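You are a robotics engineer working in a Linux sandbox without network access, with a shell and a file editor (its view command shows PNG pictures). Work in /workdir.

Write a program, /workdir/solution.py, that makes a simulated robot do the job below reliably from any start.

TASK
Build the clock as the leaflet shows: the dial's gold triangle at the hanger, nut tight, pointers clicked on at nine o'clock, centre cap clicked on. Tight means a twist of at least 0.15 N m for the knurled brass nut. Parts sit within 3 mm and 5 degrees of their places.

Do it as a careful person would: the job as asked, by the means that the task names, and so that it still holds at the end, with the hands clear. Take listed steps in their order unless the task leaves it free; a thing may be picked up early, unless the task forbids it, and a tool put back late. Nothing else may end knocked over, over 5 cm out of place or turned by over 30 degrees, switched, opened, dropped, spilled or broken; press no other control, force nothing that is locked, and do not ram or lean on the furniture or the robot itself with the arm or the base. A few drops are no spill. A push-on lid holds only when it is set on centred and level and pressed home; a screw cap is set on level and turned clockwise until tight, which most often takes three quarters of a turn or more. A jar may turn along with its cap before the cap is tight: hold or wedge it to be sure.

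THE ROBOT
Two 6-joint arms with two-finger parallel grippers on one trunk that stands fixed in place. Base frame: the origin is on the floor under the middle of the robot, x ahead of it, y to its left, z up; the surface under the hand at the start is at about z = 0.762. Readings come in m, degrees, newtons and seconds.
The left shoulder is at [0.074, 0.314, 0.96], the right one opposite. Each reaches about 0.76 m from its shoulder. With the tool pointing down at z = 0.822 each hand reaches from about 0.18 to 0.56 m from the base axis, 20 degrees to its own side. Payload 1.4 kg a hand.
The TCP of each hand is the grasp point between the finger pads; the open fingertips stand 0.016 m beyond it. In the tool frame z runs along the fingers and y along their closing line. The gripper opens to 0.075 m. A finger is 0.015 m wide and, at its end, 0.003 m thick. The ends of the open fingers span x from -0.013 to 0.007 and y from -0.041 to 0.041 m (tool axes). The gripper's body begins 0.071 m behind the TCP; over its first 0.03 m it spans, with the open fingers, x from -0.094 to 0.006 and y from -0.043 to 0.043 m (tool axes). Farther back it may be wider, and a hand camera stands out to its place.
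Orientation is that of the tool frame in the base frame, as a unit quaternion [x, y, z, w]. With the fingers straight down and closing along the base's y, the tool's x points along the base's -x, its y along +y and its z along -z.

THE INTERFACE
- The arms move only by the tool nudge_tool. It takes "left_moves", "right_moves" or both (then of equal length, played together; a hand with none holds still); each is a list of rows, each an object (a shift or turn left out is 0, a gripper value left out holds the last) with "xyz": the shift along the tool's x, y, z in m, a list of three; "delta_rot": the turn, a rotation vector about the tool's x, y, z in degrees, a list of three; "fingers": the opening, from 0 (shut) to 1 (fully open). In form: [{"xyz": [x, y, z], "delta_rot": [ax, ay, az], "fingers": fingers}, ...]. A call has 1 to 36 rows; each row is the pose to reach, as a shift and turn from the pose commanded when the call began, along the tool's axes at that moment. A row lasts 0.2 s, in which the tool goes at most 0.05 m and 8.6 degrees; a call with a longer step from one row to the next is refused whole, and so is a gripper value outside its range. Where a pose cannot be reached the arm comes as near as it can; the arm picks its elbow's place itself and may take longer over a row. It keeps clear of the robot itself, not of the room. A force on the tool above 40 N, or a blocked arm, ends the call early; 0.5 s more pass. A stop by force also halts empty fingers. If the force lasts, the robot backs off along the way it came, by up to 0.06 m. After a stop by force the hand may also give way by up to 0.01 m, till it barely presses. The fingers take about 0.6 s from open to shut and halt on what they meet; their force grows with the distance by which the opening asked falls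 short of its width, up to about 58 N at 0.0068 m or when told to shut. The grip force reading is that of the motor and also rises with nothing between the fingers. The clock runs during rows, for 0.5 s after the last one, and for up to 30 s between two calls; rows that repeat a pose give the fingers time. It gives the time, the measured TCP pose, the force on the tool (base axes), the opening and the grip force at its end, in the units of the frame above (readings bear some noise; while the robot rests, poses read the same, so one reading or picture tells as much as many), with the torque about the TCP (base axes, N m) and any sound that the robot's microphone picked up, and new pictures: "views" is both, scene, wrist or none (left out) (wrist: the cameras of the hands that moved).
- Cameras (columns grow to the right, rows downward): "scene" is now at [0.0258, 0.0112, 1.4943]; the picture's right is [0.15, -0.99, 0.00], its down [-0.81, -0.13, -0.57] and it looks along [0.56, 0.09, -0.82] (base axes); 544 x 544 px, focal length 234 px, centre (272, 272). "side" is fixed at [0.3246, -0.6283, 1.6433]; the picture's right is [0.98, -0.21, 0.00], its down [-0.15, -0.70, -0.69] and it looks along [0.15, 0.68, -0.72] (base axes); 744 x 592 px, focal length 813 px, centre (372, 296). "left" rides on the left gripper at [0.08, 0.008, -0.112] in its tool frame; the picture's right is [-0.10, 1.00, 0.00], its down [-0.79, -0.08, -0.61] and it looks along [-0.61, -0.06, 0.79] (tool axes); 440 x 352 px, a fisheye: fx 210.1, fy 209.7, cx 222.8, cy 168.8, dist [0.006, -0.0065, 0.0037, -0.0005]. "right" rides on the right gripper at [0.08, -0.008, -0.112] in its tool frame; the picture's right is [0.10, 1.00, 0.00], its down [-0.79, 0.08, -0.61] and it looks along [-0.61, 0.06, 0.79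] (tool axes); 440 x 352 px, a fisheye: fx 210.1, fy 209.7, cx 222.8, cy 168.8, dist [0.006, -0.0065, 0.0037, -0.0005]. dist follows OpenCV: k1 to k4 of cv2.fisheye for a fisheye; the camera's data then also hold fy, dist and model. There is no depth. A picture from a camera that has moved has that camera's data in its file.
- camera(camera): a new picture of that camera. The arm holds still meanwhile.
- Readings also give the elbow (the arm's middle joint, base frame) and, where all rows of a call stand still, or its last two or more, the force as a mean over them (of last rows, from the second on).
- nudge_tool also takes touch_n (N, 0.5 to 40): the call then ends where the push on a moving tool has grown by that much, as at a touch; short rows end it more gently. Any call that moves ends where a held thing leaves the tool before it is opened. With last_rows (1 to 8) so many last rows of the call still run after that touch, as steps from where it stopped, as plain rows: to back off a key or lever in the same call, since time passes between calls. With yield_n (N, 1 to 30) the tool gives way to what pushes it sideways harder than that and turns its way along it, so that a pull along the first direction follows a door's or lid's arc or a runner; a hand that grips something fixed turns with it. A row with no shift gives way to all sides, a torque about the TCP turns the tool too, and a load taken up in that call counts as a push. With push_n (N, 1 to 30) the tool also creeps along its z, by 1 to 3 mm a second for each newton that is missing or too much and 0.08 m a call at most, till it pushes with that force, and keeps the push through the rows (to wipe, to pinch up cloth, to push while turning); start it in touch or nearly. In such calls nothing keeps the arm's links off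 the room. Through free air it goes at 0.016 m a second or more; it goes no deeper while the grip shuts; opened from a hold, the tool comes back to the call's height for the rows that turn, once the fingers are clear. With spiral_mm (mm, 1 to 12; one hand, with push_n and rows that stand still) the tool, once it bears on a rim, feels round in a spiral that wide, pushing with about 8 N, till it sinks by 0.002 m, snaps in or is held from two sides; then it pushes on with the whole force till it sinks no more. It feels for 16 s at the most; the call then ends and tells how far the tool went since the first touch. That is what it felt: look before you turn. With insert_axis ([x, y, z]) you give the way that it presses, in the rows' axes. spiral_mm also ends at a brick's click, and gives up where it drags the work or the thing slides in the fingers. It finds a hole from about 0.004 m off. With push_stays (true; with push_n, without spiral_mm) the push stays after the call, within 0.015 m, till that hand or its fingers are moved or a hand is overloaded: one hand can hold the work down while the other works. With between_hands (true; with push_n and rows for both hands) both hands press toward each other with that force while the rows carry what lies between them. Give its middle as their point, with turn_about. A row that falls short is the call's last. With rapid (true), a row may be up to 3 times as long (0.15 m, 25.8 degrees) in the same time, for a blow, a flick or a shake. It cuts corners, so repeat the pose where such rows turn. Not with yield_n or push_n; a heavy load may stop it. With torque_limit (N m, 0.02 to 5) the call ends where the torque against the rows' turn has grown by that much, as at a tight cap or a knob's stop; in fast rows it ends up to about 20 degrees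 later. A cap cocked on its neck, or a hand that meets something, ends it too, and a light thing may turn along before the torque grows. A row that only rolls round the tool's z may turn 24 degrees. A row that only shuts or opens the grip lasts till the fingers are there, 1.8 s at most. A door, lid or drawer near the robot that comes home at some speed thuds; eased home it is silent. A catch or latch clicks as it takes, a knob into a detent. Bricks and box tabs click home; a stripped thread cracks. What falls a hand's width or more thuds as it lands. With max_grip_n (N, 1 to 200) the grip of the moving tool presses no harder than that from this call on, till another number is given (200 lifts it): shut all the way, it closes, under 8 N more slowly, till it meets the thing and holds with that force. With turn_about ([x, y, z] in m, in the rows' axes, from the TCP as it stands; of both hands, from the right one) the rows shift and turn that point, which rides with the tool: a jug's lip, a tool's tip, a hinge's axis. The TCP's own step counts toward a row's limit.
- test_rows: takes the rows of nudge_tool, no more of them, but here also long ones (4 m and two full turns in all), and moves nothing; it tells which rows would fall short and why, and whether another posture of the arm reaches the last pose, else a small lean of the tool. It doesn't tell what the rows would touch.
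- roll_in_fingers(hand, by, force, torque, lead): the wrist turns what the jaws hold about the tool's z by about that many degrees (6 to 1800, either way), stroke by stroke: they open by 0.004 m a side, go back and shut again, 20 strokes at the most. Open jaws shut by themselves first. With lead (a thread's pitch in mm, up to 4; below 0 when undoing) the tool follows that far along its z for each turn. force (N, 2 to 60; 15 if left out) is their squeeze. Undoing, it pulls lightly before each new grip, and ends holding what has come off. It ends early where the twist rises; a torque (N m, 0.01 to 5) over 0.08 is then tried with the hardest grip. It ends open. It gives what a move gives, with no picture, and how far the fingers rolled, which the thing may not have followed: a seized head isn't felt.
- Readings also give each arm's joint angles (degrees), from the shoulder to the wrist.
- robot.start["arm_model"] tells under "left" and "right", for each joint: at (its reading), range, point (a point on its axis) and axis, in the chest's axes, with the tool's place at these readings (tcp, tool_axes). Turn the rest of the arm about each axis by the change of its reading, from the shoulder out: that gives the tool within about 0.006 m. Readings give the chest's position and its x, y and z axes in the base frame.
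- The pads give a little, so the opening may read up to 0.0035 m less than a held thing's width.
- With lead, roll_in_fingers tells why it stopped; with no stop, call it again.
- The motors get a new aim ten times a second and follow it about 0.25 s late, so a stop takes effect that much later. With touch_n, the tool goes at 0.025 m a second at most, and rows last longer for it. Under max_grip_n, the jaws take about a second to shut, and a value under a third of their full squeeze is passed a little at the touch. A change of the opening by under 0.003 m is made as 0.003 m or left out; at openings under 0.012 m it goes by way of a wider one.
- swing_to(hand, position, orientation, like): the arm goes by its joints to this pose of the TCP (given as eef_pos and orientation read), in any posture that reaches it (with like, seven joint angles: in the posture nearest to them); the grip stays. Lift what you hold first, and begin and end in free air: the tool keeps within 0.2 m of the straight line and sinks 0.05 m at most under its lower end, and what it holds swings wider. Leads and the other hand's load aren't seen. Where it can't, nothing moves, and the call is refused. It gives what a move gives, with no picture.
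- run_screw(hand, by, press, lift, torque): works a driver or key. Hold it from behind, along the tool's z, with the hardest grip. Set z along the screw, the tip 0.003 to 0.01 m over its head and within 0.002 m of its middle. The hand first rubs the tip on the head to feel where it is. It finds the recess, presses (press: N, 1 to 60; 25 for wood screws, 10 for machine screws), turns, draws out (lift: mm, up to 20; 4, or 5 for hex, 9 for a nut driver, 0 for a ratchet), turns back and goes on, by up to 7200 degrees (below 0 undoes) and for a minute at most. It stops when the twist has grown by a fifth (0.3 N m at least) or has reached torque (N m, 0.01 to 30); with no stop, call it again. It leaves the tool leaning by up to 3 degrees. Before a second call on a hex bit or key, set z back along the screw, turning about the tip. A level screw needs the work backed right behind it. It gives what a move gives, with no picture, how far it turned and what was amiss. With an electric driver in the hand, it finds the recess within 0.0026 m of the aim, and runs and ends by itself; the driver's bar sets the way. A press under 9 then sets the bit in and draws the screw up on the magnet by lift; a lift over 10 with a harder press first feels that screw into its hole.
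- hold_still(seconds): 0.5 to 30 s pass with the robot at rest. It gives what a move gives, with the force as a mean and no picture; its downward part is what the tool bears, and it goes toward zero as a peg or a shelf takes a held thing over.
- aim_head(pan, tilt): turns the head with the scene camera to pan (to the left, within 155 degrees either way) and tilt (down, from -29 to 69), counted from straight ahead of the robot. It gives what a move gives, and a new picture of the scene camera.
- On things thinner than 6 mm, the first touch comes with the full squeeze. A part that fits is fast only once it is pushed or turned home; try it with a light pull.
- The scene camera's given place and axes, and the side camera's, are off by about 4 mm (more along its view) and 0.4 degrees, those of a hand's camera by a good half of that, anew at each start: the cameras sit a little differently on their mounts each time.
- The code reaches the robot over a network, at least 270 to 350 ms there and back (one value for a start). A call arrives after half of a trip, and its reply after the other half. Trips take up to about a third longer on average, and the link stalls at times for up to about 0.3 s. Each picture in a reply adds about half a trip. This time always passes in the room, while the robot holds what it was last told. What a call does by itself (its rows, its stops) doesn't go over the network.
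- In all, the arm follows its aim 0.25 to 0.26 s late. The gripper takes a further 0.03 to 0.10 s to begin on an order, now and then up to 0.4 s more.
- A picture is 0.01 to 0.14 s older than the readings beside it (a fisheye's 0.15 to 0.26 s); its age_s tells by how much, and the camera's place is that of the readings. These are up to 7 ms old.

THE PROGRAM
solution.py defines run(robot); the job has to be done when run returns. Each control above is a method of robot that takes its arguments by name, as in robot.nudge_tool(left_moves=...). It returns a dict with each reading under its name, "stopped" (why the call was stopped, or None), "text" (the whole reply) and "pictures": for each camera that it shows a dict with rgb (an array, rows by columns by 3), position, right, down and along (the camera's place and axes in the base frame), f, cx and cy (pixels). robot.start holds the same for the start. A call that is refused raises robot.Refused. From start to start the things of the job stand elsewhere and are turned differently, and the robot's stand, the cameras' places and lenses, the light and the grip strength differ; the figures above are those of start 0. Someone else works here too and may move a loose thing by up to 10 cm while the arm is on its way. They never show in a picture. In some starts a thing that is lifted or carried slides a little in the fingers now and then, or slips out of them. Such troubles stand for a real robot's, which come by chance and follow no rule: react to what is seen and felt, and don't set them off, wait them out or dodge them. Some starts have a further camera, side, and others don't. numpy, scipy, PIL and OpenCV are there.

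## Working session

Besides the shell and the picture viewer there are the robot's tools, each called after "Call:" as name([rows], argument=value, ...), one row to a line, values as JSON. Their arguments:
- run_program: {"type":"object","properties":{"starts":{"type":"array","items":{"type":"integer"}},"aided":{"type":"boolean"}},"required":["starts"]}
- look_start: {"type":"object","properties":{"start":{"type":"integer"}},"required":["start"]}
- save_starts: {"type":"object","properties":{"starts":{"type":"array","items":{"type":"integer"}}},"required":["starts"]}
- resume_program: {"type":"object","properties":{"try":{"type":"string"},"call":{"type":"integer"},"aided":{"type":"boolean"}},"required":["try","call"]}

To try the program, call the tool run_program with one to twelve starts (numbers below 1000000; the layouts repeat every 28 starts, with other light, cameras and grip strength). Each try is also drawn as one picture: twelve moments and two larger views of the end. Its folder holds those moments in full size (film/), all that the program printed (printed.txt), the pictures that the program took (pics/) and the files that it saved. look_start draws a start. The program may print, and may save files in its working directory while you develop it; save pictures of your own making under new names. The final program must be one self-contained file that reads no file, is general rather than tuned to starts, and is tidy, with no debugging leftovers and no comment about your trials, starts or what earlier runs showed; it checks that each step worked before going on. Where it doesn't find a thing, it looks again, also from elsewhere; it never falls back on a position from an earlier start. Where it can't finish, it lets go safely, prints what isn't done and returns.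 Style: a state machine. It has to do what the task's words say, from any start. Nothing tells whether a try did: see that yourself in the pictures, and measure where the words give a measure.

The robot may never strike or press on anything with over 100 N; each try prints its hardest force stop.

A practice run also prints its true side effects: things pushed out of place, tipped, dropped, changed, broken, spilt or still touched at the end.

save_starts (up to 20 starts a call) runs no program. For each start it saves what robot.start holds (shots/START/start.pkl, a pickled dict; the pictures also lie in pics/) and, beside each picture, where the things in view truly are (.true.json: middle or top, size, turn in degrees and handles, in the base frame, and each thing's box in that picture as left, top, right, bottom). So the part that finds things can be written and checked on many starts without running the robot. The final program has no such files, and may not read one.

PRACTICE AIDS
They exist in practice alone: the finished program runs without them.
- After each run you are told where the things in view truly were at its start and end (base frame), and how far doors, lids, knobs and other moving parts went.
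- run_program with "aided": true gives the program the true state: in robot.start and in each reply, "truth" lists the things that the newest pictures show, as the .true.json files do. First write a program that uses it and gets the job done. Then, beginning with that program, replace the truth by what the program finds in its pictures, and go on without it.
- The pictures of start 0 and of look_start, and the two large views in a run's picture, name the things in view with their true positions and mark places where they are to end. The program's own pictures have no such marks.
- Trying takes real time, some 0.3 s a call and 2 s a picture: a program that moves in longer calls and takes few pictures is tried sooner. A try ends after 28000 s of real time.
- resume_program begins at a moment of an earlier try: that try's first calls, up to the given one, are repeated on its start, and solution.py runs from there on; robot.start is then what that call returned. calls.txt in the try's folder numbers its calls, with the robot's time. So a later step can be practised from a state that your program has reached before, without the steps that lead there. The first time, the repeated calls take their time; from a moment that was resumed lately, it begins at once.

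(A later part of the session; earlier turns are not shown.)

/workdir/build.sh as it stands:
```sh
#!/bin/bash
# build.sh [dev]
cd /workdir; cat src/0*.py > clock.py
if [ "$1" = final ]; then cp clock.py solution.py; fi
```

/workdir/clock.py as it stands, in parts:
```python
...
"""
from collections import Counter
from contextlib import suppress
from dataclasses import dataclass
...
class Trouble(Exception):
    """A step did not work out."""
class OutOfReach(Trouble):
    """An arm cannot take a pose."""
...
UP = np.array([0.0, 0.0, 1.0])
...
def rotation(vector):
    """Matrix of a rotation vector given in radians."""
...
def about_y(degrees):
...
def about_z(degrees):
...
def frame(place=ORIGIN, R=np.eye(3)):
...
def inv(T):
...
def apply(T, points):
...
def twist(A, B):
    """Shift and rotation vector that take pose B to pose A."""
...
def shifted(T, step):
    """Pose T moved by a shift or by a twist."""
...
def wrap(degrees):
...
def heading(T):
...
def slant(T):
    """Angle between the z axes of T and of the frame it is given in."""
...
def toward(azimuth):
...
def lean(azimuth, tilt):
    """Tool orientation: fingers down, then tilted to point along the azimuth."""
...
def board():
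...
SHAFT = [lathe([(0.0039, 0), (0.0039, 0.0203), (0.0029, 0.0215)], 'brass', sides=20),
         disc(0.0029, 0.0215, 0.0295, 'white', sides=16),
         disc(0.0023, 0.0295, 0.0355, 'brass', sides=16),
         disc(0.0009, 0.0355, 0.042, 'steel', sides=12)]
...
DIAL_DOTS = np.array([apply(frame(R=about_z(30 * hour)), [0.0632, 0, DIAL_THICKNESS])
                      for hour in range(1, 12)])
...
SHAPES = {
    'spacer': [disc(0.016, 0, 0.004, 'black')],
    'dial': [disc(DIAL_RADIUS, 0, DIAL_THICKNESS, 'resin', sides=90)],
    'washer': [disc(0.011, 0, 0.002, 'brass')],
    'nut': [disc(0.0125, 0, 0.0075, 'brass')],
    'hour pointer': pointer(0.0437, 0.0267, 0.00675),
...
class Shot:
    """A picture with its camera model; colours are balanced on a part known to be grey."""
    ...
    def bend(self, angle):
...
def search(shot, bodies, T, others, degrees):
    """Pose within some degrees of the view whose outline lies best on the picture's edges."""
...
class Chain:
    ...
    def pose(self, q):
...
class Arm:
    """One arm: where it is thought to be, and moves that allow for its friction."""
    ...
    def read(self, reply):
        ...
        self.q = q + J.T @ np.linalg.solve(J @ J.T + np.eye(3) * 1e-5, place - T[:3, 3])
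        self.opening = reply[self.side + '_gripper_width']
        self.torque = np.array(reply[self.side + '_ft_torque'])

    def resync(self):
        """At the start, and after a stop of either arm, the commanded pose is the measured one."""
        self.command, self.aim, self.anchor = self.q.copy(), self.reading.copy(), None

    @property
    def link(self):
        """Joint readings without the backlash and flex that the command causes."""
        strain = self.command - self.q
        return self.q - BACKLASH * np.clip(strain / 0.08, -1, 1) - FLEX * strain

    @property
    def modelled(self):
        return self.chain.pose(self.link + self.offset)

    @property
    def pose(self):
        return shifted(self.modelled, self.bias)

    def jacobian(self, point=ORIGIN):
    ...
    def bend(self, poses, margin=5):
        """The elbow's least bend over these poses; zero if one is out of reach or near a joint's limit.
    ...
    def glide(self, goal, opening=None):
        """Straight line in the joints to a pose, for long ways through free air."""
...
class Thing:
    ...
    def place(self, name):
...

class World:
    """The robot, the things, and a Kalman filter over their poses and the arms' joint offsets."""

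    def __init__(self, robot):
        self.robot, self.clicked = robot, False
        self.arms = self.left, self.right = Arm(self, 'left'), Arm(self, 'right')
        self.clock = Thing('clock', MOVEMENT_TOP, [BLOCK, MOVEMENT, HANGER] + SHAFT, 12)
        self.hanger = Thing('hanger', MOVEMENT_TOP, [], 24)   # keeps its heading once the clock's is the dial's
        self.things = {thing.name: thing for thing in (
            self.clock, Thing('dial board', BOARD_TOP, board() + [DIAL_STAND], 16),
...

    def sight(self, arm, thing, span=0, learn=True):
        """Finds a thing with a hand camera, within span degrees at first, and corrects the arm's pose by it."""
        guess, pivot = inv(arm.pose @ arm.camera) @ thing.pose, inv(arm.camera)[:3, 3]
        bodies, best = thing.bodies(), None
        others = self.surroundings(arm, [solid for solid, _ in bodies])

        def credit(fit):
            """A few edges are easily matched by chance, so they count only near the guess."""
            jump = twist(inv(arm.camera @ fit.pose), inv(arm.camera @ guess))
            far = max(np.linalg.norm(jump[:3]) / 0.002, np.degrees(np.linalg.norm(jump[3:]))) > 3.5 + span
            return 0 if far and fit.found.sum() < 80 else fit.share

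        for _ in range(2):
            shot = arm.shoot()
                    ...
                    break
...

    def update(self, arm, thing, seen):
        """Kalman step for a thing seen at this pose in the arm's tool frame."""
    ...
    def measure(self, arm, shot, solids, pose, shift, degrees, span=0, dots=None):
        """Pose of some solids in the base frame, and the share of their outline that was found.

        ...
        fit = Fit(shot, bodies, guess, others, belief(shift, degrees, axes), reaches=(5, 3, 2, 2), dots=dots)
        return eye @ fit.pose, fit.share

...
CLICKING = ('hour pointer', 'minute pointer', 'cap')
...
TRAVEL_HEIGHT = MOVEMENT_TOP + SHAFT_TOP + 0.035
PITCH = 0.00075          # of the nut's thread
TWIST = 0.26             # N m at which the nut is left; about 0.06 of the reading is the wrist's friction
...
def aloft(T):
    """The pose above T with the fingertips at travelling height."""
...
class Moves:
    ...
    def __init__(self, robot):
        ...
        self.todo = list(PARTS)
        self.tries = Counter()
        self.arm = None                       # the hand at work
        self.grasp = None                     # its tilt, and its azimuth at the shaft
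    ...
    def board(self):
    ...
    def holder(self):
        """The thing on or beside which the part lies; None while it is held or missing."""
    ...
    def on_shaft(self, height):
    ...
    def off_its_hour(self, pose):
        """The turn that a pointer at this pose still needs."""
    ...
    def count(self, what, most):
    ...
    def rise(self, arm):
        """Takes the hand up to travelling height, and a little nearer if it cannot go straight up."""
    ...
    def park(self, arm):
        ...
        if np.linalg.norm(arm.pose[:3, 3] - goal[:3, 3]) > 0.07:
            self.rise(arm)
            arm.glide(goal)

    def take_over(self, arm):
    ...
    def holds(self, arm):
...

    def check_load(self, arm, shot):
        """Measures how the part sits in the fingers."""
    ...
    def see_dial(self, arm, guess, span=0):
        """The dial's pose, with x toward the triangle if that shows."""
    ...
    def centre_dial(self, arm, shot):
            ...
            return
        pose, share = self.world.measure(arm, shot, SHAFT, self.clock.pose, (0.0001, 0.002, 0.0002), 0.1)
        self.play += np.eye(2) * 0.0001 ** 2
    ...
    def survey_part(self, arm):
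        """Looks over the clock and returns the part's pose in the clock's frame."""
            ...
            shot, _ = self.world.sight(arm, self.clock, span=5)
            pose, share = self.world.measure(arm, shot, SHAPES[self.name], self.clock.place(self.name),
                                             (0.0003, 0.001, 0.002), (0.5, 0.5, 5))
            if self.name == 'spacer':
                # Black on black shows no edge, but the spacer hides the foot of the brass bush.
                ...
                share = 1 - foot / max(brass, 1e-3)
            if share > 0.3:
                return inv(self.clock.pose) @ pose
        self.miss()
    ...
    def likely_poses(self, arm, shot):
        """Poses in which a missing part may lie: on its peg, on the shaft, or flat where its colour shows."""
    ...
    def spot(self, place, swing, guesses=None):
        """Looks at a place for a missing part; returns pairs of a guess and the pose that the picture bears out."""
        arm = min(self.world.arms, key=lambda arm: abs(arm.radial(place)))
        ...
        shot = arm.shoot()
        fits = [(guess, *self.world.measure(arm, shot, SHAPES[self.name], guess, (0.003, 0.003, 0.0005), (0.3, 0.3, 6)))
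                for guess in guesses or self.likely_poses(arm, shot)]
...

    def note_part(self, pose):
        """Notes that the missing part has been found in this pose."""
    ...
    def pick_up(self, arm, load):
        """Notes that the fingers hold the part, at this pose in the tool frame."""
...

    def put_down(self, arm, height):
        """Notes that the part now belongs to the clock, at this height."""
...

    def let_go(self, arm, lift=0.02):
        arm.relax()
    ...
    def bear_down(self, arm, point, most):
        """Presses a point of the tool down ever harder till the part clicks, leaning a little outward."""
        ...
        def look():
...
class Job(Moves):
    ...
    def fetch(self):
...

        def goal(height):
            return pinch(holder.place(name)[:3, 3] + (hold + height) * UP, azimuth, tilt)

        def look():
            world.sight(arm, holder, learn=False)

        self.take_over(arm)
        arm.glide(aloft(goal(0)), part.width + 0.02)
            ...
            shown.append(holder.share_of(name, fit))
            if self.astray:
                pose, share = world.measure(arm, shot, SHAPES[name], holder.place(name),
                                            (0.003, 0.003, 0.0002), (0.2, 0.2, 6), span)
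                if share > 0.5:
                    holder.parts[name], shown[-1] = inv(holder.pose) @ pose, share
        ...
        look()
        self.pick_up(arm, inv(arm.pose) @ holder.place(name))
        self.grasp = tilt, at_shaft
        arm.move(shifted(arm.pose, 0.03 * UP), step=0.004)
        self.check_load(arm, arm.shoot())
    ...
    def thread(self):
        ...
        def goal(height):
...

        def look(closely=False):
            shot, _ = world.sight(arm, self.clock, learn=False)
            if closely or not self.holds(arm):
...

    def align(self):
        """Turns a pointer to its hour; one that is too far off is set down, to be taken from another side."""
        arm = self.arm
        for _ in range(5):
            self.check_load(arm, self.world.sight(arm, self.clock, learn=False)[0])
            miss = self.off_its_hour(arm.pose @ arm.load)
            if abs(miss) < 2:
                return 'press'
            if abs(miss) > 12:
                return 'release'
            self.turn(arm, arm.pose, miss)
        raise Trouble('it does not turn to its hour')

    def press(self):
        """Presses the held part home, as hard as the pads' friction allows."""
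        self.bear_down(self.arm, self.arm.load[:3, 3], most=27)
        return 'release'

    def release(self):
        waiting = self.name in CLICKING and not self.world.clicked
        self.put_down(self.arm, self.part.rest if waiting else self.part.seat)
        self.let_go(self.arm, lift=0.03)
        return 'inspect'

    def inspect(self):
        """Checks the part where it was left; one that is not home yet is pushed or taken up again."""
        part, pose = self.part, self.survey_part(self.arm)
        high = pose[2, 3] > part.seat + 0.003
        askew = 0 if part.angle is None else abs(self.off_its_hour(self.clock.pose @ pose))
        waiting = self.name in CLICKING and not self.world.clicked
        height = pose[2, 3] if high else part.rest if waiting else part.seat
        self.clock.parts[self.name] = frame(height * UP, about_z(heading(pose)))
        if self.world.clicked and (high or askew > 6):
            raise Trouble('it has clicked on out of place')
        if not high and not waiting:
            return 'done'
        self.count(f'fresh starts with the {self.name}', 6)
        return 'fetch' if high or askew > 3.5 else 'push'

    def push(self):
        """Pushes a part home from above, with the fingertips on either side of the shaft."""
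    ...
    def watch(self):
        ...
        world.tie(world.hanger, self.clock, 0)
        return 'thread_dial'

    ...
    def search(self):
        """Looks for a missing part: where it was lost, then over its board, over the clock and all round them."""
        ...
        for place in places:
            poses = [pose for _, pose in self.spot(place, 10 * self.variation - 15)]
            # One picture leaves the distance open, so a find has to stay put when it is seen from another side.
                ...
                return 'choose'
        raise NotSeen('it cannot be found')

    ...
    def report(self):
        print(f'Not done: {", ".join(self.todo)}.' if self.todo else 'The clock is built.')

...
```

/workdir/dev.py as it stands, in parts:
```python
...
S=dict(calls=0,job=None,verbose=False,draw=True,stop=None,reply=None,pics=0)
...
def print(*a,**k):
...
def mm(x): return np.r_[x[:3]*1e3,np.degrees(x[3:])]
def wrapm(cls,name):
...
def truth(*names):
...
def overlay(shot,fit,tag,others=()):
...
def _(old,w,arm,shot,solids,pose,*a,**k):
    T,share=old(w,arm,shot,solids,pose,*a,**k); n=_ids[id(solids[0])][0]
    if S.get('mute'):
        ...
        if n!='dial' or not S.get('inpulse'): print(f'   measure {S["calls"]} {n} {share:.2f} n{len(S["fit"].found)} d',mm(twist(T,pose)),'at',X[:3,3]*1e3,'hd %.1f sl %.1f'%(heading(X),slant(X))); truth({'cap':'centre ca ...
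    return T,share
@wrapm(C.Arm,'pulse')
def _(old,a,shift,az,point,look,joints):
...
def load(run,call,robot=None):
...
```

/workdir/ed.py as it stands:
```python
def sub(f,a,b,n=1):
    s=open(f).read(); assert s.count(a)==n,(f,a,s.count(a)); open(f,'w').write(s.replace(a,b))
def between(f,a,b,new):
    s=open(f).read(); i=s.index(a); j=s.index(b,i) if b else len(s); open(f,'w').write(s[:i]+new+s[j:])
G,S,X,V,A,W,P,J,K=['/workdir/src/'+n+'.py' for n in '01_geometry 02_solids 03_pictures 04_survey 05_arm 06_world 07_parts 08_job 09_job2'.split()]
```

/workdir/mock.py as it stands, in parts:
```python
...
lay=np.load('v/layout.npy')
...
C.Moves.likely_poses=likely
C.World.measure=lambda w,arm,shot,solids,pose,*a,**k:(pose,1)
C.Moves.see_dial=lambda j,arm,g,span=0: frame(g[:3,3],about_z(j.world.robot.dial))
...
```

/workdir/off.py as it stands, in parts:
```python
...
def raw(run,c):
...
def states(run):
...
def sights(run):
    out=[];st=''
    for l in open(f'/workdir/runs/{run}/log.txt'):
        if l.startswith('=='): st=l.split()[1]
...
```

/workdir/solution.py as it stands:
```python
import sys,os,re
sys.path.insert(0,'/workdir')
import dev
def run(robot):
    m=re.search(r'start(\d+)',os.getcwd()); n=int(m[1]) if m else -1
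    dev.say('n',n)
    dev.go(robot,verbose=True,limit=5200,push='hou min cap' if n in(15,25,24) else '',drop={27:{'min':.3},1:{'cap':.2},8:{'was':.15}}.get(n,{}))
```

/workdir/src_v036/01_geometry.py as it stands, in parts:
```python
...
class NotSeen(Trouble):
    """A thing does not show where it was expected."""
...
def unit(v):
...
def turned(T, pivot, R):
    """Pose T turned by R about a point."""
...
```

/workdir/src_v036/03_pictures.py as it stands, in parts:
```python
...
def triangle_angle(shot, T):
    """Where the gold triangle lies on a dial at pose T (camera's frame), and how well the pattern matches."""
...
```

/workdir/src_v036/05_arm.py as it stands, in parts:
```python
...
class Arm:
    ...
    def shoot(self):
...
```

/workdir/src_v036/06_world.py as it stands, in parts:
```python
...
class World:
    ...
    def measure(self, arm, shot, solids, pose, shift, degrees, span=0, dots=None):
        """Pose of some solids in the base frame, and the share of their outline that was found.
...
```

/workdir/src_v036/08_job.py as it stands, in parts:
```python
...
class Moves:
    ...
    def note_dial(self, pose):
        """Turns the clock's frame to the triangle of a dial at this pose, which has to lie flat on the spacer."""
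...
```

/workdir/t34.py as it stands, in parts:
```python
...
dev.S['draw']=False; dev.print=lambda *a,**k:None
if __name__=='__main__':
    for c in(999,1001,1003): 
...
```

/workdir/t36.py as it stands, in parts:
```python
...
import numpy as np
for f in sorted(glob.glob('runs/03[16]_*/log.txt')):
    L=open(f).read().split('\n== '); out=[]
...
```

View /workdir/v/m.png

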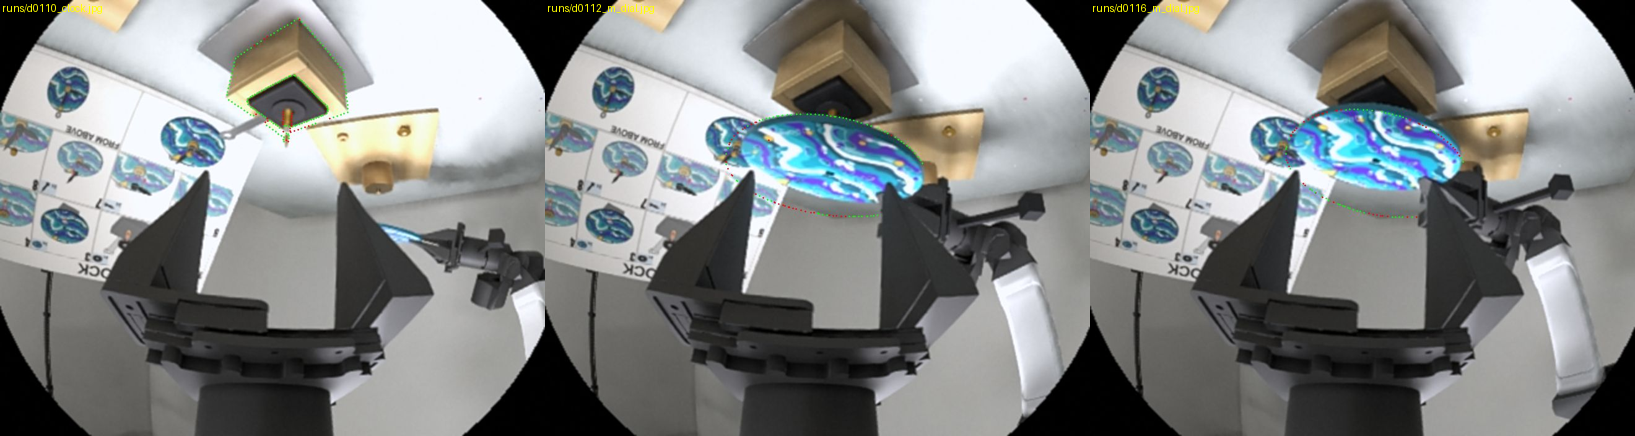

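```bash
cd /workdir && sed -n '1,/^def cast/p' src/03_pictures.py | sed -n '/^MATERIALS/,/^class Shot/p' | head -50; sed -n '/^def find_edges/,/^def search/p;/^def triangle_angle/,$p' src/03_pictures.py
```

```text
MATERIALS = list(COLOURS)


def contrast(inside, outside):
    """Weights on red, green and blue that tell one material from another; zero if none do."""
    a, b = np.array(COLOURS[inside], float), np.array(COLOURS[outside], float)
    if (inside, outside) == ('wood', 'shaded wood'):
        return np.array([0.7, 0.3, 0])
    if (inside, outside) == ('shaded wood', 'table'):
        return np.array([0, 0, -1.0])
    if outside == 'robot' or np.allclose(a, b):
        return np.zeros(3)
    if not a.any() or not b.any():
        return unit(a) - unit(b)
    if {inside, outside} == {'brass', 'resin'}:
        return np.array([0.6, 0.15, -0.75]) * (1 if inside == 'brass' else -1)
    if 'resin' in (inside, outside):
        return np.array([-1.0 if inside == 'resin' else 1.0, 0, 0])
    return unit(a - (a @ unit(b)) * unit(b))


CONTRAST = np.array([[contrast(a, b) for b in MATERIALS] for a in MATERIALS])


class Shot:
def find_edges(shot, pixels, across, weights, reach):
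    """Offset and strength of the best edge along each normal; its exact place is read in linear light."""
    steps = np.arange(-reach - 2, reach + 2.01, 0.5)
    lines = pixels[:, None] + across[:, None] * steps[None, :, None]
    along = np.c_[-across[:, 1], across[:, 0]][:, None]

    def slopes(image):
        profile = sum(np.einsum('ntc,nc->nt', sample(image, lines + k * along), weights) for k in (-0.7, 0, 0.7))
        return -2 * gaussian_filter1d(profile / 3, 1.3, axis=1, order=1, mode='nearest')

    strength, slope = slopes(shot.rgb), slopes(shot.light)
    score = strength * np.exp(-0.5 * (steps / (1.5 * reach)) ** 2)
    score[:, :3] = score[:, -3:] = -1e9
    i, row = score.argmax(1), np.arange(len(pixels))
    strength = strength[row, i]
    for _ in range(3):
        climb = (slope[row, i + 1] > slope[row, i]).astype(int) - (slope[row, i - 1] > slope[row, i])
        i = np.clip(i + climb, 2, len(steps) - 3)
    a, b, c = slope[row, i - 1], slope[row, i], slope[row, i + 1]
    offset = steps[i] + 0.25 * np.clip((a - c) / np.minimum(a - 2 * b + c, -1e-6), -1, 1)
    return offset, np.where((b >= a) & (b >= c), strength, 0)


def find_dots(shot, dots, T, others, reach):
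    """The gold dots that show, and their middles in the picture."""
    pixels = shot.project(apply(T, dots))
    clear = shot.inside(pixels, 8)
    for step in ([1, 0, 0], [-1, 0, 0], [0, 1, 0], [0, -1, 0]):
        X = apply(T, dots + 0.005 * np.array(step))
        clear &= cast(others, unit(X))[1] > np.linalg.norm(X, axis=1)
    spread = np.stack([shot.project(apply(T, dots + step)) - pixels for step in np.eye(3)[:2] * 0.004], -1)
    shape = np.linalg.inv(spread @ spread.transpose(0, 2, 1) + 4 * np.eye(2))
    grid = np.mgrid[-8:8.1:0.5, -8:8.1:0.5].reshape(2, -1).T
    window = np.clip(3 - 2 * np.einsum('gi,nij,gj->ng', grid, shape, grid), 0, 1)
    for mask in [np.linalg.norm(grid, axis=1) < reach + 2] + [window] * 3:
        gold = np.maximum(sample(shot.rgb, pixels[:, None] + grid) @ [0.4, 0.6, -1] - 4, 0)
        weight = gold ** 1.5 * mask
        pixels = pixels + weight @ grid / (weight.sum(1)[:, None] + 1e-6)
    clear &= gold[:, len(grid) // 2] > 10
    return dots[clear], pixels[clear]


def search(shot, bodies, T, others, degrees):
def triangle_angle(shot, T):
    """Where the gold triangle lies on a dial at pose T (camera's frame), and how well the pattern matches."""
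    angles, radii = np.radians(np.arange(0, 360, 0.5)), np.arange(0.052, 0.074, 0.001)[:, None]
    x, y = radii * np.cos(angles), radii * np.sin(angles)
    pixels = shot.project(apply(T, np.stack([x, y, np.full_like(x, DIAL_THICKNESS)], -1)))
    colours = sample(shot.rgb, pixels)
    gold = np.clip(6 * (colours[..., 0] - colours[..., 2]) / (colours.sum(-1) + 30), 0, 1) * shot.inside(pixels)
    pattern = np.clip(((x - 0.0535) * 0.55 - np.abs(y)) / 0.001 + 0.5, 0, 1)
    for hour, (dx, dy, _) in enumerate(DIAL_DOTS, 1):
        pattern += np.exp(-((x - dx) ** 2 + (y - dy) ** 2) / (2 * (0.002 if hour % 3 else 0.003) ** 2))
    pattern -= pattern.mean(1, keepdims=True)
    match = np.fft.irfft((np.fft.rfft(gold) * np.conj(np.fft.rfft(pattern))).sum(0))
    return wrap(np.degrees(angles[match.argmax()])), match.max() / (pattern ** 2).sum()
```

```bash
cd /workdir && cat > t37.py <<'EOF'
"""dial looks vs truth with perturbed guesses"""
import off,dev,glob,re,sys,time,pickle
import clock as C
from clock import *
from builtins import print
dev.S['draw']=False; dev.print=lambda *a,**k:None
def cases():
    for D in sorted(glob.glob('runs/03[16]_*')):
        run=D[5:]; st=[a for a,b in off.states(run) if b.startswith('thread_dial')]
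        if not st: continue
        b=open(D+'/log.txt').read().split('== thread_dial')[1].split('\n== ')[0]
        y=float(re.search(r'T .*? m \S+ \S+ \[ *\S+ +(\S+)',open(D+'/log.txt').read())[1])/1e3 if 'm -' in open(D+'/log.txt').read() else .16
        seen={}
        for m in re.finditer(r'measure (\d+) dial (\S+) .* at \[(.*?)\] hd (\S+) sl (\S+)\n\s+T .*?\[(.*?)\] yaw (\S+) tilt (\d+)',b):
            seen[int(m[1])]=(np.array(m[6].split(),float)/1e3-[.53,y,.818],float(m[7])+90,float(m[8]),float(m[2]))
        cs=sorted(seen)
        for c in cs[:1]+cs[-1:]: yield run,st[0],c,seen[c]
def setup(run,pk,c,t,rng,k=1):
    j=dev.load(run,pk); w=j.world; shot=Shot(off.raw(run,c)); C.Arm.shoot=lambda a:shot
    R=rotation(np.radians(t[2])*np.cross(UP,toward(-70)))@about_z(t[1])
    true=w.clock.pose@frame(t[0]-R@[0,0,.0028],R)
    guess=shifted(true,np.r_[rng.normal(size=3)*.008*k,np.radians(rng.normal(size=3)*[3,3,0])*k]); guess=guess@frame(R=about_z(-70-t[1]))
    a=w.left; a.bias[:]=0; a.bias=twist(guess@inv(a.load),a.modelled)
    return j,true,guess
if __name__=='__main__':
  rng=np.random.default_rng(0); tot=[]
  for run,pk,c,t in cases():
    row=[]; t0=time.process_time()
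    for i in range(4):
        j,true,guess=setup(run,pk,c,t,rng)
        try:
            p=j.see_dial(j.world.right,guess,5); e=(apply(p,[0,0,.0028])-apply(true,[0,0,.0028]))*1e3; row.append('%4.1f/%.2f/%+4.0f'%(np.linalg.norm(e),dev.S.get('best',dev.S['fit'].share),wrap(heading(p)-heading(true)))); tot.append(np.linalg.norm(e))
        except NotSeen: row.append('notseen'); tot.append(99)
    print(run[1:].replace('start',''),c,'z%.0f'%(t[0][2]*1e3),*row,'%.1fs'%((time.process_time()-t0)/4),flush=True)
  tot=np.array(tot); print('>3.5:',(tot>3.5).mean(),'median',np.median(tot))
EOF
timeout 550 python3 t37.py
```

```text
31_10 126 z68  1.7/0.89/  +1  1.7/0.88/  +1  1.6/0.87/  +1  1.4/0.68/  +1 0.1s
31_10 175 z7  0.7/0.77/  -0  0.7/0.76/  -0  0.7/0.73/  -0  0.7/0.75/  -0 0.2s
31_12 132 z66 notseen  0.8/0.88/  +0  0.8/0.91/  +0 notseen 0.3s
31_12 181 z7  1.4/0.71/  -0  1.4/0.68/  -0  1.9/0.77/  -0  1.8/0.79/  -0 0.1s
31_13 123 z66  1.5/0.87/  +0  1.5/0.88/  +0  1.6/0.86/  +0  1.5/0.90/  +0 0.2s
31_13 182 z7  1.9/0.80/  +0  1.9/0.81/  +0  2.0/0.80/  +0  1.9/0.82/  +0 0.1s
31_16 120 z66 notseen  0.8/0.68/  +1  0.9/0.67/  +1  1.0/0.72/  +1 0.3s
31_16 175 z7  2.1/0.73/  +0  1.8/0.80/  +0  1.8/0.68/  +0  1.8/0.75/  -0 0.2s
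31_19 122 z66  1.1/0.78/  -0  1.1/0.77/  -0  1.1/0.77/  -0  1.1/0.75/  -0 0.2s
31_19 159 z7  0.9/0.66/  -0  1.7/0.77/  -0  1.6/0.80/  -0 notseen 0.3s
31_20 118 z65 notseen  0.7/0.75/  +0  1.5/0.88/  -0 31.4/0.54/+180 0.2s
31_20 165 z7  1.2/0.79/  -0  1.2/0.80/  -0  3.0/0.79/  -0  1.2/0.80/  -0 0.1s
31_28 120 z64  2.9/0.86/ -89  6.2/0.70/ -90 14.5/0.53/ -76  6.1/0.67/ -90 0.2s
31_28 122 z64  5.6/0.63/ -90  6.2/0.68/ -90  6.2/0.66/ -90  8.2/0.54/ -90 0.2s
31_4 112 z64  0.7/0.77/  +0  0.7/0.75/  +0  0.7/0.77/  +0  0.6/0.79/  +0 0.2s
31_4 169 z7  0.8/0.68/  -1  0.9/0.70/  -1  0.9/0.68/  -1  1.0/0.73/  -1 0.2s
31_5 161 z59 notseen  1.1/0.65/  +1  1.1/0.66/  +1 notseen 0.4s
31_5 224 z7  1.4/0.78/  -0  1.4/0.78/  -0  1.4/0.77/  -0  1.4/0.79/  -0 0.2s
31_6 108 z66 notseen  1.4/0.80/  -0  1.4/0.79/  -0  1.4/0.79/  -0 0.3s
31_6 159 z7  0.8/0.78/  +0  0.8/0.78/  +0  0.8/0.79/  +0 notseen 0.3s
31_7 114 z66  2.5/0.81/  +0  2.5/0.82/  +0  2.7/0.90/  +0 29.5/0.53/-176 0.2s
31_7 157 z7  1.7/0.74/  -1  2.8/0.81/  -1  1.5/0.73/  -1  2.6/0.81/  -1 0.2s
31_9 132 z64  1.5/0.80/  -0  1.9/0.78/  -0  1.5/0.80/  -0  1.5/0.82/  -0 0.2s
31_9 171 z7  1.1/0.86/  +0  1.1/0.84/  +0  0.9/0.76/  +0  0.9/0.77/  +0 0.2s
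36_1 122 z64  2.0/0.85/  +0  0.7/0.67/ -90 notseen  2.0/0.85/  +0 0.3s
36_1 173 z7 36.6/0.54/-142  1.4/0.77/  -0  1.4/0.77/  -0  1.3/0.75/  -0 0.3s
36_12 113 z67  0.7/0.85/  +0  0.7/0.81/  +0  0.7/0.87/  +0  0.7/0.86/  +0 0.2s
36_12 247 z7  0.8/0.75/  -1  2.5/0.72/  -1  0.8/0.74/  -1  0.8/0.75/  -1 0.2s
36_15 110 z67  1.2/0.86/ -61  1.2/0.85/  -0  1.2/0.88/  -0 notseen 0.3s
36_15 153 z7  2.1/0.74/  +1  2.1/0.74/  +1  2.1/0.74/  +1  2.1/0.74/  +1 0.3s
36_16 106 z68  1.5/0.78/  +0  1.5/0.76/  +0 21.6/0.55/ +40 15.4/0.62/ +35 0.3s
36_16 159 z7  1.2/0.83/  -0  6.1/0.56/  -1  1.2/0.77/  -0  1.2/0.73/  -0 0.2s
36_20 126 z68  6.5/0.59/ -90  6.4/0.61/ -90 35.1/0.55/ +20  1.4/0.84/  -0 0.2s
36_20 181 z7  1.1/0.75/  -0  1.1/0.77/  -0  1.8/0.81/  -0  2.0/0.80/  -0 0.2s
36_24 122 z69  1.4/0.92/  +0  1.5/0.90/  +0 11.0/0.51/-179  1.5/0.90/  +0 0.2s
36_24 171 z7  2.2/0.80/  +0  2.0/0.78/  +0  2.2/0.79/  +0  2.0/0.81/  +0 0.2s
36_25 118 z66  1.0/0.86/  -0  0.7/0.73/  -0  0.9/0.83/  -0  0.8/0.79/  -0 0.2s
36_25 153 z7  1.7/0.80/  -0  1.2/0.69/  +0  1.2/0.69/  +0  1.4/0.77/  +0 0.2s
36_27 122 z70  0.9/0.74/  -0  0.9/0.72/  -0 15.3/0.65/-101 39.1/0.55/+174 0.2s
36_27 167 z7  1.7/0.77/  -0  1.7/0.74/  -0  1.7/0.78/  -0  1.7/0.76/  -0 0.2s
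36_28 112 z64 21.0/0.66/ -73  9.0/0.57/ -91  9.0/0.62/ -91 20.7/0.53/-177 0.2s
36_28 116 z45  3.1/0.88/  +1 notseen  3.1/0.89/  +1 notseen 0.3s
36_4 108 z67  0.8/0.78/  +0  1.0/0.85/  +0  0.9/0.80/  +0  1.0/0.84/  +0 0.2s
36_4 153 z7  0.8/0.73/  +0  0.5/0.71/  -0  1.7/0.75/  -0  0.5/0.72/  -0 0.1s
36_8 108 z65  1.4/0.89/  -0  1.6/0.90/  -0  1.6/0.90/  -0  1.4/0.89/  -0 0.2s
36_8 153 z7  1.5/0.68/  -0  1.5/0.66/  -0  1.5/0.68/  -0  1.5/0.68/  -0 0.2s
36_9 104 z64  1.5/0.79/  +0  1.6/0.80/  +0  6.8/0.61/-179  1.5/0.80/  +0 0.2s
36_9 155 z7  1.9/0.72/  -0  1.5/0.72/  -0  1.4/0.79/  -0  1.8/0.70/  -0 0.1s
>3.5: 0.19270833333333334 median 1.4944927640854409
```

```bash
cd /workdir && cat > e_tmp.py <<'EOF'
from ed import *
between(J,"    def see_dial(self, arm, guess, span=0):","    def note_dial(self, pose):",'''    def fit_dial(self, arm, shot, guess, span):
        """The dial's pose, with x toward the triangle if that shows, and the share of it that was found."""
        pose, _ = self.world.measure(arm, shot, SHAPES['dial'], guess, 0.01, (5, 5, 1), span)
        for _ in range(2):
            angle, _ = triangle_angle(shot, inv(arm.pose @ arm.camera) @ pose)
            pose, share = self.world.measure(arm, shot, SHAPES['dial'], pose @ frame(R=about_z(angle)),
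                                             0.005, 3, dots=DIAL_DOTS)
        return pose, share

    def see_dial(self, arm, guess, span=0):
        """The dial's pose. Seen from low down its outline changes much with its tilt, so several are tried."""
        across = unit(np.cross(UP, (guess - arm.pose @ arm.camera)[:3, 3]))
        for wider in (0, 4, 9):
            shot, fits = arm.shoot(), []
            for tip in (0, 4, -4, 8, -8):
                start = turned(guess, guess[:3, 3], rotation(np.radians(tip) * across))
                fits.append(self.fit_dial(arm, shot, start, span + wider))
                pose, share = max(fits, key=lambda fit: fit[1])
                if share > (0.85 if span + wider else 0.7):
                    break
            if share > (0.6 if wider < 9 else 0.5):
                return pose
        raise NotSeen(f'the dial does not show in the {arm.side} camera')

''')
EOF
python3 e_tmp.py && ./build.sh && cat >> t37.py <<'EOF'
EOF
sed -i 's/^def cases():/_f=C.Moves.fit_dial\ndef _g(*a):\n    r=_f(*a); dev.S["best"]=max(dev.S.get("best",0),r[1]); return r\nC.Moves.fit_dial=_g\ndef cases():/; s/j,true,guess=setup(run,pk,c,t,rng)$/j,true,guess=setup(run,pk,c,t,rng); dev.S["best"]=0/' t37.py && timeout 570 python3 t37.py | awk '{bad=0; for(i=4;i<=NF;i++){split($i,a,"/"); if(($i=="notseen")||(a[2]!=""&&a[1]+0>3))bad=1} if(bad||/median/)print}'
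```

```text
31_12 181 z7  1.9/0.76/  -0  6.2/0.69/ -91  1.9/0.78/  -0  1.8/0.79/  -0 0.7s
31_7 157 z7  2.1/0.77/  -1  2.8/0.82/  -1 52.9/0.88/  +2  2.6/0.81/  -1 0.6s
36_28 112 z64 21.0/0.66/ -73  1.1/0.88/  +1  1.0/0.83/  +1  1.0/0.84/  +1 0.7s
36_28 116 z45  3.1/0.88/  +1  3.1/0.88/  +1  3.1/0.89/  +1  3.3/0.88/  +1 0.2s
36_9 155 z7 26.4/0.80/-177  1.5/0.73/  -0  1.4/0.79/  -0  1.8/0.71/  -0 0.7s
>3.5: 0.020833333333333332 median 1.4249413482890283
```

```bash
cd /workdir && python3 - <<'EOF'
import glob,re,numpy as np
for f in sorted(glob.glob('runs/03[016]_*/log.txt')):
    out=[]
    for b in open(f).read().split('\n== '):
        if b.startswith(('fetch','thread')) and 'dial' not in b[:12]:
            for m in re.finditer(r'measure (\d+) (spacer|washer|nut|hour|minute|cap)\D* (\S+) n(\d+) d \[(.*?)\].*\n\s+T .*tilt (\d+)',b):
                d=np.array(m[5].split(),float)
                if int(m[4]) and (np.linalg.norm(d[:3])>1.3 or int(m[6])>3): out.append(f'{b[:2]}.{m[2][:3]}@{m[1]} {m[3]} {d[:3]} t{m[6]}')
    if out: print(f.split('/')[1],len(out),' | '.join(out[:4]))
EOF
sed -n '/== fetch_nut/,/== start_nut/p' runs/036_start20/log.txt | grep -v -E "pulse|dots|shown|SHAFT|sight" | cut -c1-170
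```

```text
030_start8 1 fe.was@184 1.00 [ 0.2  1.5 -1.9] t1
031_start20 1 th.nut@508 1.00 [-0.1  0.1 -1.9] t3
031_start4 1 th.cap@1093 0.93 [-0.1  0.1  3.4] t1
036_start1 14 fe.cap@906 0.75 [ 9.4  2.7 -6.3] t0 | fe.cap@908 0.58 [4. 1. 0.] t0 | fe.cap@971 0.46 [-6.2  0.9 -0. ] t0 | fe.cap@973 0.57 [-5.2 -0.9 -0. ] t0
036_start24 13 fe.hou@1187 0.92 [0.2 0.2 0.5] t5 | th.hou@1190 0.97 [-0.2 -0.1  0. ] t5 | th.hou@1194 0.93 [0.2 0.2 0. ] t5 | fe.hou@1247 0.90 [0.2 0.2 0.3] t5
036_start25 10 fe.min@927 1.00 [0.  0.  1.1] t6 | th.min@930 0.90 [ 0.1  0.2 -0. ] t6 | th.min@934 0.65 [-0.  -0.2  0.1] t6 | th.min@959 0.59 [-0.1 -0.3  0.2] t6
036_start27 15 fe.min@822 0.81 [ 5.7  7.8 -6.2] t0 | fe.min@824 0.86 [1.2 3.9 0. ] t0 | fe.min@826 0.93 [1.9 2.3 0. ] t0 | fe.min@887 0.88 [-5.5 -5.  -0. ] t0
036_start8 11 fe.was@213 1.00 [ 8.7 -3.9 -5.7] t0 | fe.was@215 0.92 [ 4.9 -2.   0.1] t0 | fe.was@217 0.79 [ 2.4 -0.4  0. ] t0 | fe.was@280 0.75 [ 1.3 -0.2  0. ] t0
== fetch_nut call 302 pics 132 t 388.4 real 668
   plan right [41.  26.  13.7 33.9]
   plan right [41.  26.  14.3 33.9]
   servo 7 err [-2.6  0.3 -6.1] -> [0.5 0.2 0.3] J3 76
   STOP 329 stopped in row 9 (right hand): the held thing left the tool; the commanded pose is now the measured one
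   + 329 stopped in row 9 (right hand) the held thing left the tool; the commanded pose is now the measured one
nut: stopped in row 9 (right hand): the held thing left the tool; the commanded pose is now the measured one
== recover_nut call 329 pics 144 t 432.0 real 726
   found pointer board [ 517.  -248.   748.5] -3
== search_nut call 336 pics 145 t 447.3 real 739
   spot 339 [ 563.6 -172.1  772.7] 3 1 1.00 [ 567.5 -172.   757.2] -7 d0.9 | 0.33 [523.4   9.7 834.9] -0 d2.0 | 0.09 [ 557.4 -267.4  748.3] -0 d5.8 |
      T ed brass nut [ 575. -173.  761.] yaw -90.0 tilt 0 [0.757, 0.765]
   spot 342 [ 567.5 -172.   757.2] 1 1 1.00 [ 568.9 -170.8  757.4] -10 d1.9 |
      T ed brass nut [ 575. -173.  761.] yaw -90.0 tilt 0 [0.757, 0.765]
   FOUND nut [ 568.9 -170.8  757.4] hd -10 on pointer board astray False
== fetch_nut call 342 pics 149 t 456.3 real 750
   plan right [46.  30.  14.2 34. ]
   plan right [46.2 28.  14.2 34. ]
   servo 4 err [-2.2  2.7 -4.1] -> [-0.  -0.7 -0.1] J3 81
   measure 362 nut 1.00 n41 d [-0.2  0.6 -0.1  1.6 -2.9 -0.2] at [  40.1 -183.6  -40.8] hd -3.2 sl 2.2
      T ed brass nut [ 571. -173.  781.] yaw -90.0 tilt 1 [0.777, 0.786]
== thread_nut call 362 pics 159 t 485.5 real 788
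   measure 365 nut 0.97 n36 d [ 0.1 -0.1 -0.6 -0.4 -3.5  0.9] at [-0.2 -1.5 72.9] hd 17.3 sl 6.0
      T ed brass nut [529.   8. 895.] yaw -71.0 tilt 2 [0.891, 0.9]
   measure 369 nut 0.97 n39 d [-0.1  0.1  0.3 -0.5  2.8 -0.2] at [-1.2 -2.  47.5] hd 17.2 sl 2.9
      T ed brass nut [529.   8. 870.] yaw -71.0 tilt 1 [0.865, 0.874]
   sink aim [0. 0.] end [ 0.7  0.2 15.6] touches 0
      T ed brass nut [530.  10. 838.] yaw -71.0 tilt 0 [0.834, 0.842]
   lowered nut 28 [ 0.5  0.6 15.6] hd 17.4 q [34.4 56.3 50.7 45.2 90.9  0.2] right open 23.2
== start_nut_nut call 425 pics 190 t 550.0 real 930
```

```bash
cd /workdir && cat > e_tmp.py <<'EOF'
from ed import *
sub(G,"from collections import Counter\n","from collections import Counter, namedtuple\n")
sub(W,'''class World:
''','''Finding = namedtuple('Finding', 'merit share pose')   # outline points found less those missed, and their share


def best(findings):
    return max(findings, key=lambda finding: finding.merit)


class World:
''')
s=open(W).read(); i=s.index("    def sight("); j=s.index("    def update("); blk=s[i:j].replace("best","chosen"); open(W,'w').write(s[:i]+blk+s[j:])
sub(W,'"""Pose of some solids in the base frame, and the share of their outline that was found.','"""Finds the pose of some solids in the base frame, near a given one.')
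sub(W,"        return eye @ fit.pose, fit.share","        return Finding(2 * fit.found.sum() - len(fit.found), fit.share, eye @ fit.pose)")
sub(P,"PITCH = 0.00075 ","DROOP = 6                # a pointer that is not clicked on hangs its tip by this angle\nPITCH = 0.00075 ")
between(J,"    def check_load(self, arm, shot):","    def note_dial(self, pose):",'''    def find_part(self, arm, shot, guess, shift, degrees):
        """Measures the part; if its outline fits badly, it is also tried higher, lower and turned."""
        def measure(pose):
            return self.world.measure(arm, shot, SHAPES[self.name], pose, shift, degrees)

        found = measure(guess)
        if found.share < 0.8:
            turns = [0] if self.part.angle is None else range(-28, 29, 7)
            other = best(measure(shifted(turned(guess, guess[:3, 3], about_z(turn)), up * UP))
                         for turn in turns for up in (0, -0.0025, 0.0025))
            if other.merit > found.merit + 6:
                return other
        return found

    def check_load(self, arm, shot):
        """Measures how the part sits in the fingers; returns the share of its outline that was found."""
        if not self.holds(arm):
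            raise Trouble('it has left the fingers')
        found = self.find_part(arm, shot, arm.pose @ arm.load, (0.0001, 0.001, 0.001), 3)
        if found.share > 0.4:
            arm.load = inv(arm.pose) @ found.pose
        return found.share

    def fit_dial(self, arm, shot, guess, span):
        """Measures the dial, with x toward the triangle if that shows."""
        found = self.world.measure(arm, shot, SHAPES['dial'], guess, 0.01, (5, 5, 1), span)
        for _ in range(2):
            angle, _ = triangle_angle(shot, inv(arm.pose @ arm.camera) @ found.pose)
            found = self.world.measure(arm, shot, SHAPES['dial'], found.pose @ frame(R=about_z(angle)),
                                       0.005, 3, dots=DIAL_DOTS)
        return found

    def see_dial(self, arm, guess, span=0):
        """The dial's pose. Seen from low down its outline changes much with its tilt, so several are tried."""
        across = unit(np.cross(UP, (guess - arm.pose @ arm.camera)[:3, 3]))
        for wider, enough in ((0, 0.68 if span else 0.6), (4, 0.62), (9, 0.5)):
            shot, findings = arm.shoot(), []
            for tip in (0, 4, -4, 8, -8):
                start = turned(guess, guess[:3, 3], rotation(np.radians(tip) * across))
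                findings.append(self.fit_dial(arm, shot, start, span + wider))
                if best(findings).share > (0.85 if span + wider else 0.7):
                    break
            if best(findings).share > enough:
                return best(findings).pose
        raise NotSeen(f'the dial does not show in the {arm.side} camera')

''')
sub(J,"pose, share = self.world.measure(arm, shot, SHAFT,","_, share, pose = self.world.measure(arm, shot, SHAFT,")
sub(J,'''            pose, share = self.world.measure(arm, shot, SHAPES[self.name], self.clock.place(self.name),
                                             (0.0003, 0.001, 0.002), (0.5, 0.5, 5))
''','''            _, share, pose = self.find_part(arm, shot, self.clock.place(self.name), (0.0003, 0.001, 0.002), (0.5, 0.5, 5))
''')
sub(J,"            if share > 0.3:\n                return inv","            if share > (0.3 if self.part.angle is None else 0.6):\n                return inv")
between(J,"        fits = [(guess, *self.world.measure(","    def note_part(self, pose):",'''        guesses = guesses or self.likely_poses(arm, shot)
        pairs = [(guess, self.measure_loose(arm, shot, guess)) for guess in guesses]
        return sorted((pair for pair in pairs if pair[1].share > 0.65), key=lambda pair: -pair[1].merit)

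    def measure_loose(self, arm, shot, guess):
        """Measures a part that lies flat on something, where nothing holds it in its place."""
        return self.world.measure(arm, shot, SHAPES[self.name], guess, (0.003, 0.003, 0.0002), (0.3, 0.3, 6))

''')
sub(J,"returns pairs of a guess and the pose that the picture bears out.","returns the guesses that the picture bears out, with their findings.")
between(J,"    def put_down(self, arm, height):","    def let_go(",'''    def lay(self, height, angle):
        """Notes that the part lies on the shaft, at this height and angle."""
        droop = DROOP if self.part.angle is not None and self.waiting else 0
        self.clock.parts[self.name] = frame(height * UP, about_z(angle) @ about_y(droop))

    def put_down(self, arm, height):
        self.lay(height, heading(inv(self.clock.pose) @ arm.pose @ arm.load))
        arm.part = None

''')
sub(J,'''    @property
    def shaft(self):''','''    @property
    def waiting(self):
        """Whether the part has yet to click."""
        return self.name in CLICKING and not self.world.clicked

    @property
    def shaft(self):''')
sub(J,"        self.tries = Counter()\n","        self.faults = []                      # what is on but not right, and cannot be undone\n        self.tries = Counter()\n")
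# states
sub(K,'''                pose, share = world.measure(arm, shot, SHAPES[name], holder.place(name),
                                            (0.003, 0.003, 0.0002), (0.2, 0.2, 6), span)
''','''                _, share, pose = self.measure_loose(arm, shot, holder.place(name))
''')
sub(K,'''        self.pick_up(arm, inv(arm.pose) @ holder.place(name))
        self.grasp = tilt, at_shaft
''','''        seated = self.threaded and holder.parts[name][2, 3] < part.seat + 0.003
        self.pick_up(arm, inv(arm.pose) @ holder.place(name))
        self.grasp = tilt, at_shaft
        if seated and part.angle is not None:
            self.turn(arm, arm.pose, at_shaft - azimuth)
            return 'align'
''')
between(K,"        def goal(height):\n            R = lean(azimuth, tilt)","        def look(closely=False):\n            shot, _",'''        def goal(height):
            R = lean(azimuth, tilt)
            if part.angle is not None:
                R = about_z(np.clip(self.off_its_hour(frame(R=R) @ arm.load), -leeway, leeway)) @ R
            return frame(self.on_shaft(height) - R @ arm.load[:3, 3], R)

''')
sub(K,'''        self.rise(arm)
        arm.glide(aloft(goal(0)))
        self.check_load(''','''        for leeway in (20, 10, 5, 0):    # how far the hand may turn to make up for a pointer's angle in it
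            if arm.bend([aloft(goal(0))]) and arm.bend([goal(part.rest)]) > 42:
                break
        self.rise(arm)
        arm.glide(aloft(goal(0)))
        self.check_load(''')
between(K,"    def align(self):","    def push(self):",'''    def align(self):
        """Turns a pointer to its hour; one that is far off or hard to see is set down, to be looked at from above."""
        arm = self.arm
        for _ in range(5):
            share = self.check_load(arm, self.world.sight(arm, self.clock, learn=False)[0])
            miss = self.off_its_hour(arm.pose @ arm.load)
            if abs(miss) > 12 or share < 0.65:
                break
            if abs(miss) < 2:
                return 'press'
            self.turn(arm, arm.pose, miss)
        return 'release'

    def press(self):
        """Presses the held part home, as hard as the pads' friction allows."""
        self.bear_down(self.arm, self.arm.load[:3, 3], most=27)
        return 'release'

    def release(self):
        self.put_down(self.arm, self.part.rest if self.waiting else self.part.seat)
        self.let_go(self.arm, lift=0.03)
        return 'inspect'

    def inspect(self):
        """Checks the part where it was left; one that is not home yet is pushed or taken up again."""
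        part = self.part
        self.lay(self.clock.parts[self.name][2, 3], heading(self.clock.parts[self.name]))
        pose = self.survey_part(self.arm)
        high = pose[2, 3] > part.seat + 0.003
        askew = 0 if part.angle is None else abs(self.off_its_hour(self.clock.pose @ pose))
        self.lay(pose[2, 3] if high else part.rest if self.waiting else part.seat, heading(pose))
        if self.world.clicked and (high or askew > 5):
            self.faults.append(f'the {self.name} has clicked on out of place')
        if self.world.clicked or not (high or self.waiting):
            return 'done'
        self.count(f'fresh starts with the {self.name}', 6)
        return 'fetch' if high or askew > 3 else 'push'

''')
sub(K,'''        if self.astray:
            raise OutOfReach('it can be taken by its rim only from its stand')
''','''        if self.holder is not board or board.parts['dial'][2, 3] < self.part.home[2, 3] - 0.006:
            raise OutOfReach('it can be taken by its rim only from its stand')
''')
between(K,"            poses = [pose for _, pose in self.spot(place","        raise NotSeen('it cannot be found')",'''            poses = [found.pose for _, found in self.spot(place, 10 * self.variation - 15)]
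            # One picture leaves the distance open, so a find has to stay put when it is seen from another side.
            pairs = self.spot(poses[0][:3, 3], 10 * self.variation + 20, poses) if poses else []
            if pairs:
                _, found = min(pairs, key=lambda pair: np.linalg.norm((pair[1].pose - pair[0])[:3, 3]))
                self.note_part(found.pose)
                return 'choose'
''')
sub(K,'''        print(f'Not done: {", ".join(self.todo)}.' if self.todo else 'The clock is built.')''','''        lacking = self.faults + [f'the {name} is not fitted' for name in self.todo]
        print(f'Not done: {"; ".join(lacking)}.' if lacking else 'The clock is built.')''')
D='/workdir/dev.py'
sub(D,"T,share=old(w,arm,shot,solids,pose,*a,**k); n=","r=old(w,arm,shot,solids,pose,*a,**k); _,share,T=r\n    if S.get('quiet'): S['last']=S.get('last',[])+[(r,S['fit'],pose)]; return r\n    n=")
sub(D,"    return T,share\n","""    return r
def report(j,arm,shot,r,n,t0):
    _,fit,pose=next(x for x in S['last'] if x[0].pose is r); k=len(S['last']); pose=t0
    if n=='dial' and S.get('inpulse') and fit.share>.65: return
    overlay(shot,fit,'m_'+n.split()[0]); X=inv(j.clock.pose)@r
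    print(f'   measure {S["calls"]} {n} {fit.share:.2f} n{len(fit.found)} d',mm(twist(r,pose)),'at',X[:3,3]*1e3,'hd %.1f sl %.1f'%(heading(X),slant(X)),'k',k); truth({'cap':'centre cap','nut':'brass nut'}.get(n,n))
@wrapm(C.Moves,'find_part')
def _(old,j,arm,shot,guess,*a):
    S['quiet']=1; S['last']=[]
    try: r=old(j,arm,shot,guess,*a)
    finally: S['quiet']=0
    report(j,arm,shot,r.pose,j.name,guess); return r
@wrapm(C.Moves,'see_dial')
def _(old,j,arm,guess,span=0):
    S['quiet']=1; S['last']=[]
    try: r=old(j,arm,guess,span)
    except NotSeen: overlay(S['shot'],S['fit'],'FAIL'); raise
    finally: S['quiet']=0
    report(j,arm,S['shot'],r,'dial',guess); S['fit']=next(x for x in S['last'] if x[0].pose is r)[1]; return r
""")
M='/workdir/mock.py'
sub(M,"C.World.measure=lambda w,arm,shot,solids,pose,*a,**k:(pose,1)","C.World.measure=lambda w,arm,shot,solids,pose,*a,**k:Finding(9,1,pose)")
EOF
python3 e_tmp.py && ./build.sh && python3 -c "import dev" && grep -n "best\b" clock.py | head -30; sed -i 's/r=_f(\*a); dev.S\["best"\]=max(dev.S.get("best",0),r\[1\]); return r/return _f(*a)/; s/dev.S.get(.best.,dev.S\[.fit.\].share)/dev.S["fit"].share/' t37.py; timeout 500 python3 t37.py | awk '{bad=0; for(i=4;i<=NF;i++){split($i,a,"/"); if(($i=="notseen")||(a[2]!=""&&a[1]+0>3))bad=1} if(bad||/median/)print}'
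```

```text
376:    """Offset and strength of the best edge along each normal; its exact place is read in linear light."""
418:    """Pose within some degrees of the view whose outline lies best on the picture's edges."""
427:    best, found = -np.inf, T
434:            if scores.max() > best:
435:                best, centre = scores.max(), pixels.mean(0)
521:    """Level pose that best matches patches of (colour, height, weight, test of x and y); None if none does.
532:    best, found = 0.53 * sum(max(weight, 0) for _, _, weight, _ in patches), None
540:        if score.flat[i] > best:
541:            best, found = score.flat[i], frame([MAP_X.flat[i], MAP_Y.flat[i], 0], about_z(angle))
861:def best(findings):
1189:            other = best(measure(shifted(turned(guess, guess[:3, 3], about_z(turn)), up * UP))
1221:                if best(findings).share > (0.85 if span + wider else 0.7):
1223:            if best(findings).share > enough:
1224:                return best(findings).pose
1356:        """Azimuths at which an arm might take the part and bring it to the shaft, with a cost, the best first."""
1370:        """A score, the tilt, and the azimuths at the part and at the shaft, at which an arm moves it best."""
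1484:        """A score, the tilt, and the first and last azimuth of an arm's best stroke round the nut."""Traceback (most recent call last):
  File "/workdir/t37.py", line 36, in <module>
    p=j.see_dial(j.world.right,guess,5); e=(apply(p,[0,0,.0028])-apply(true,[0,0,.0028]))*1e3; row.append('%4.1f/%.2f/%+4.0f'%(np.linalg.norm(e),dev.S["fit"].share,wrap(heading(p)-heading(true)))); tot.append(np.linalg.norm(e))
  File "/workdir/dev.py", line 19, in <lambda>
    setattr(cls,name,lambda self,*a,**k:f(old,self,*a,**k))
                                        ~^^^^^^^^^^^^^^^^^
  File "/workdir/dev.py", line 89, in _
    report(j,arm,S['shot'],r,'dial',guess); S['fit']=next(x for x in S['last'] if x[0].pose is r)[1]; return r
                 ~^^^^^^^^
KeyError: 'shot'
```

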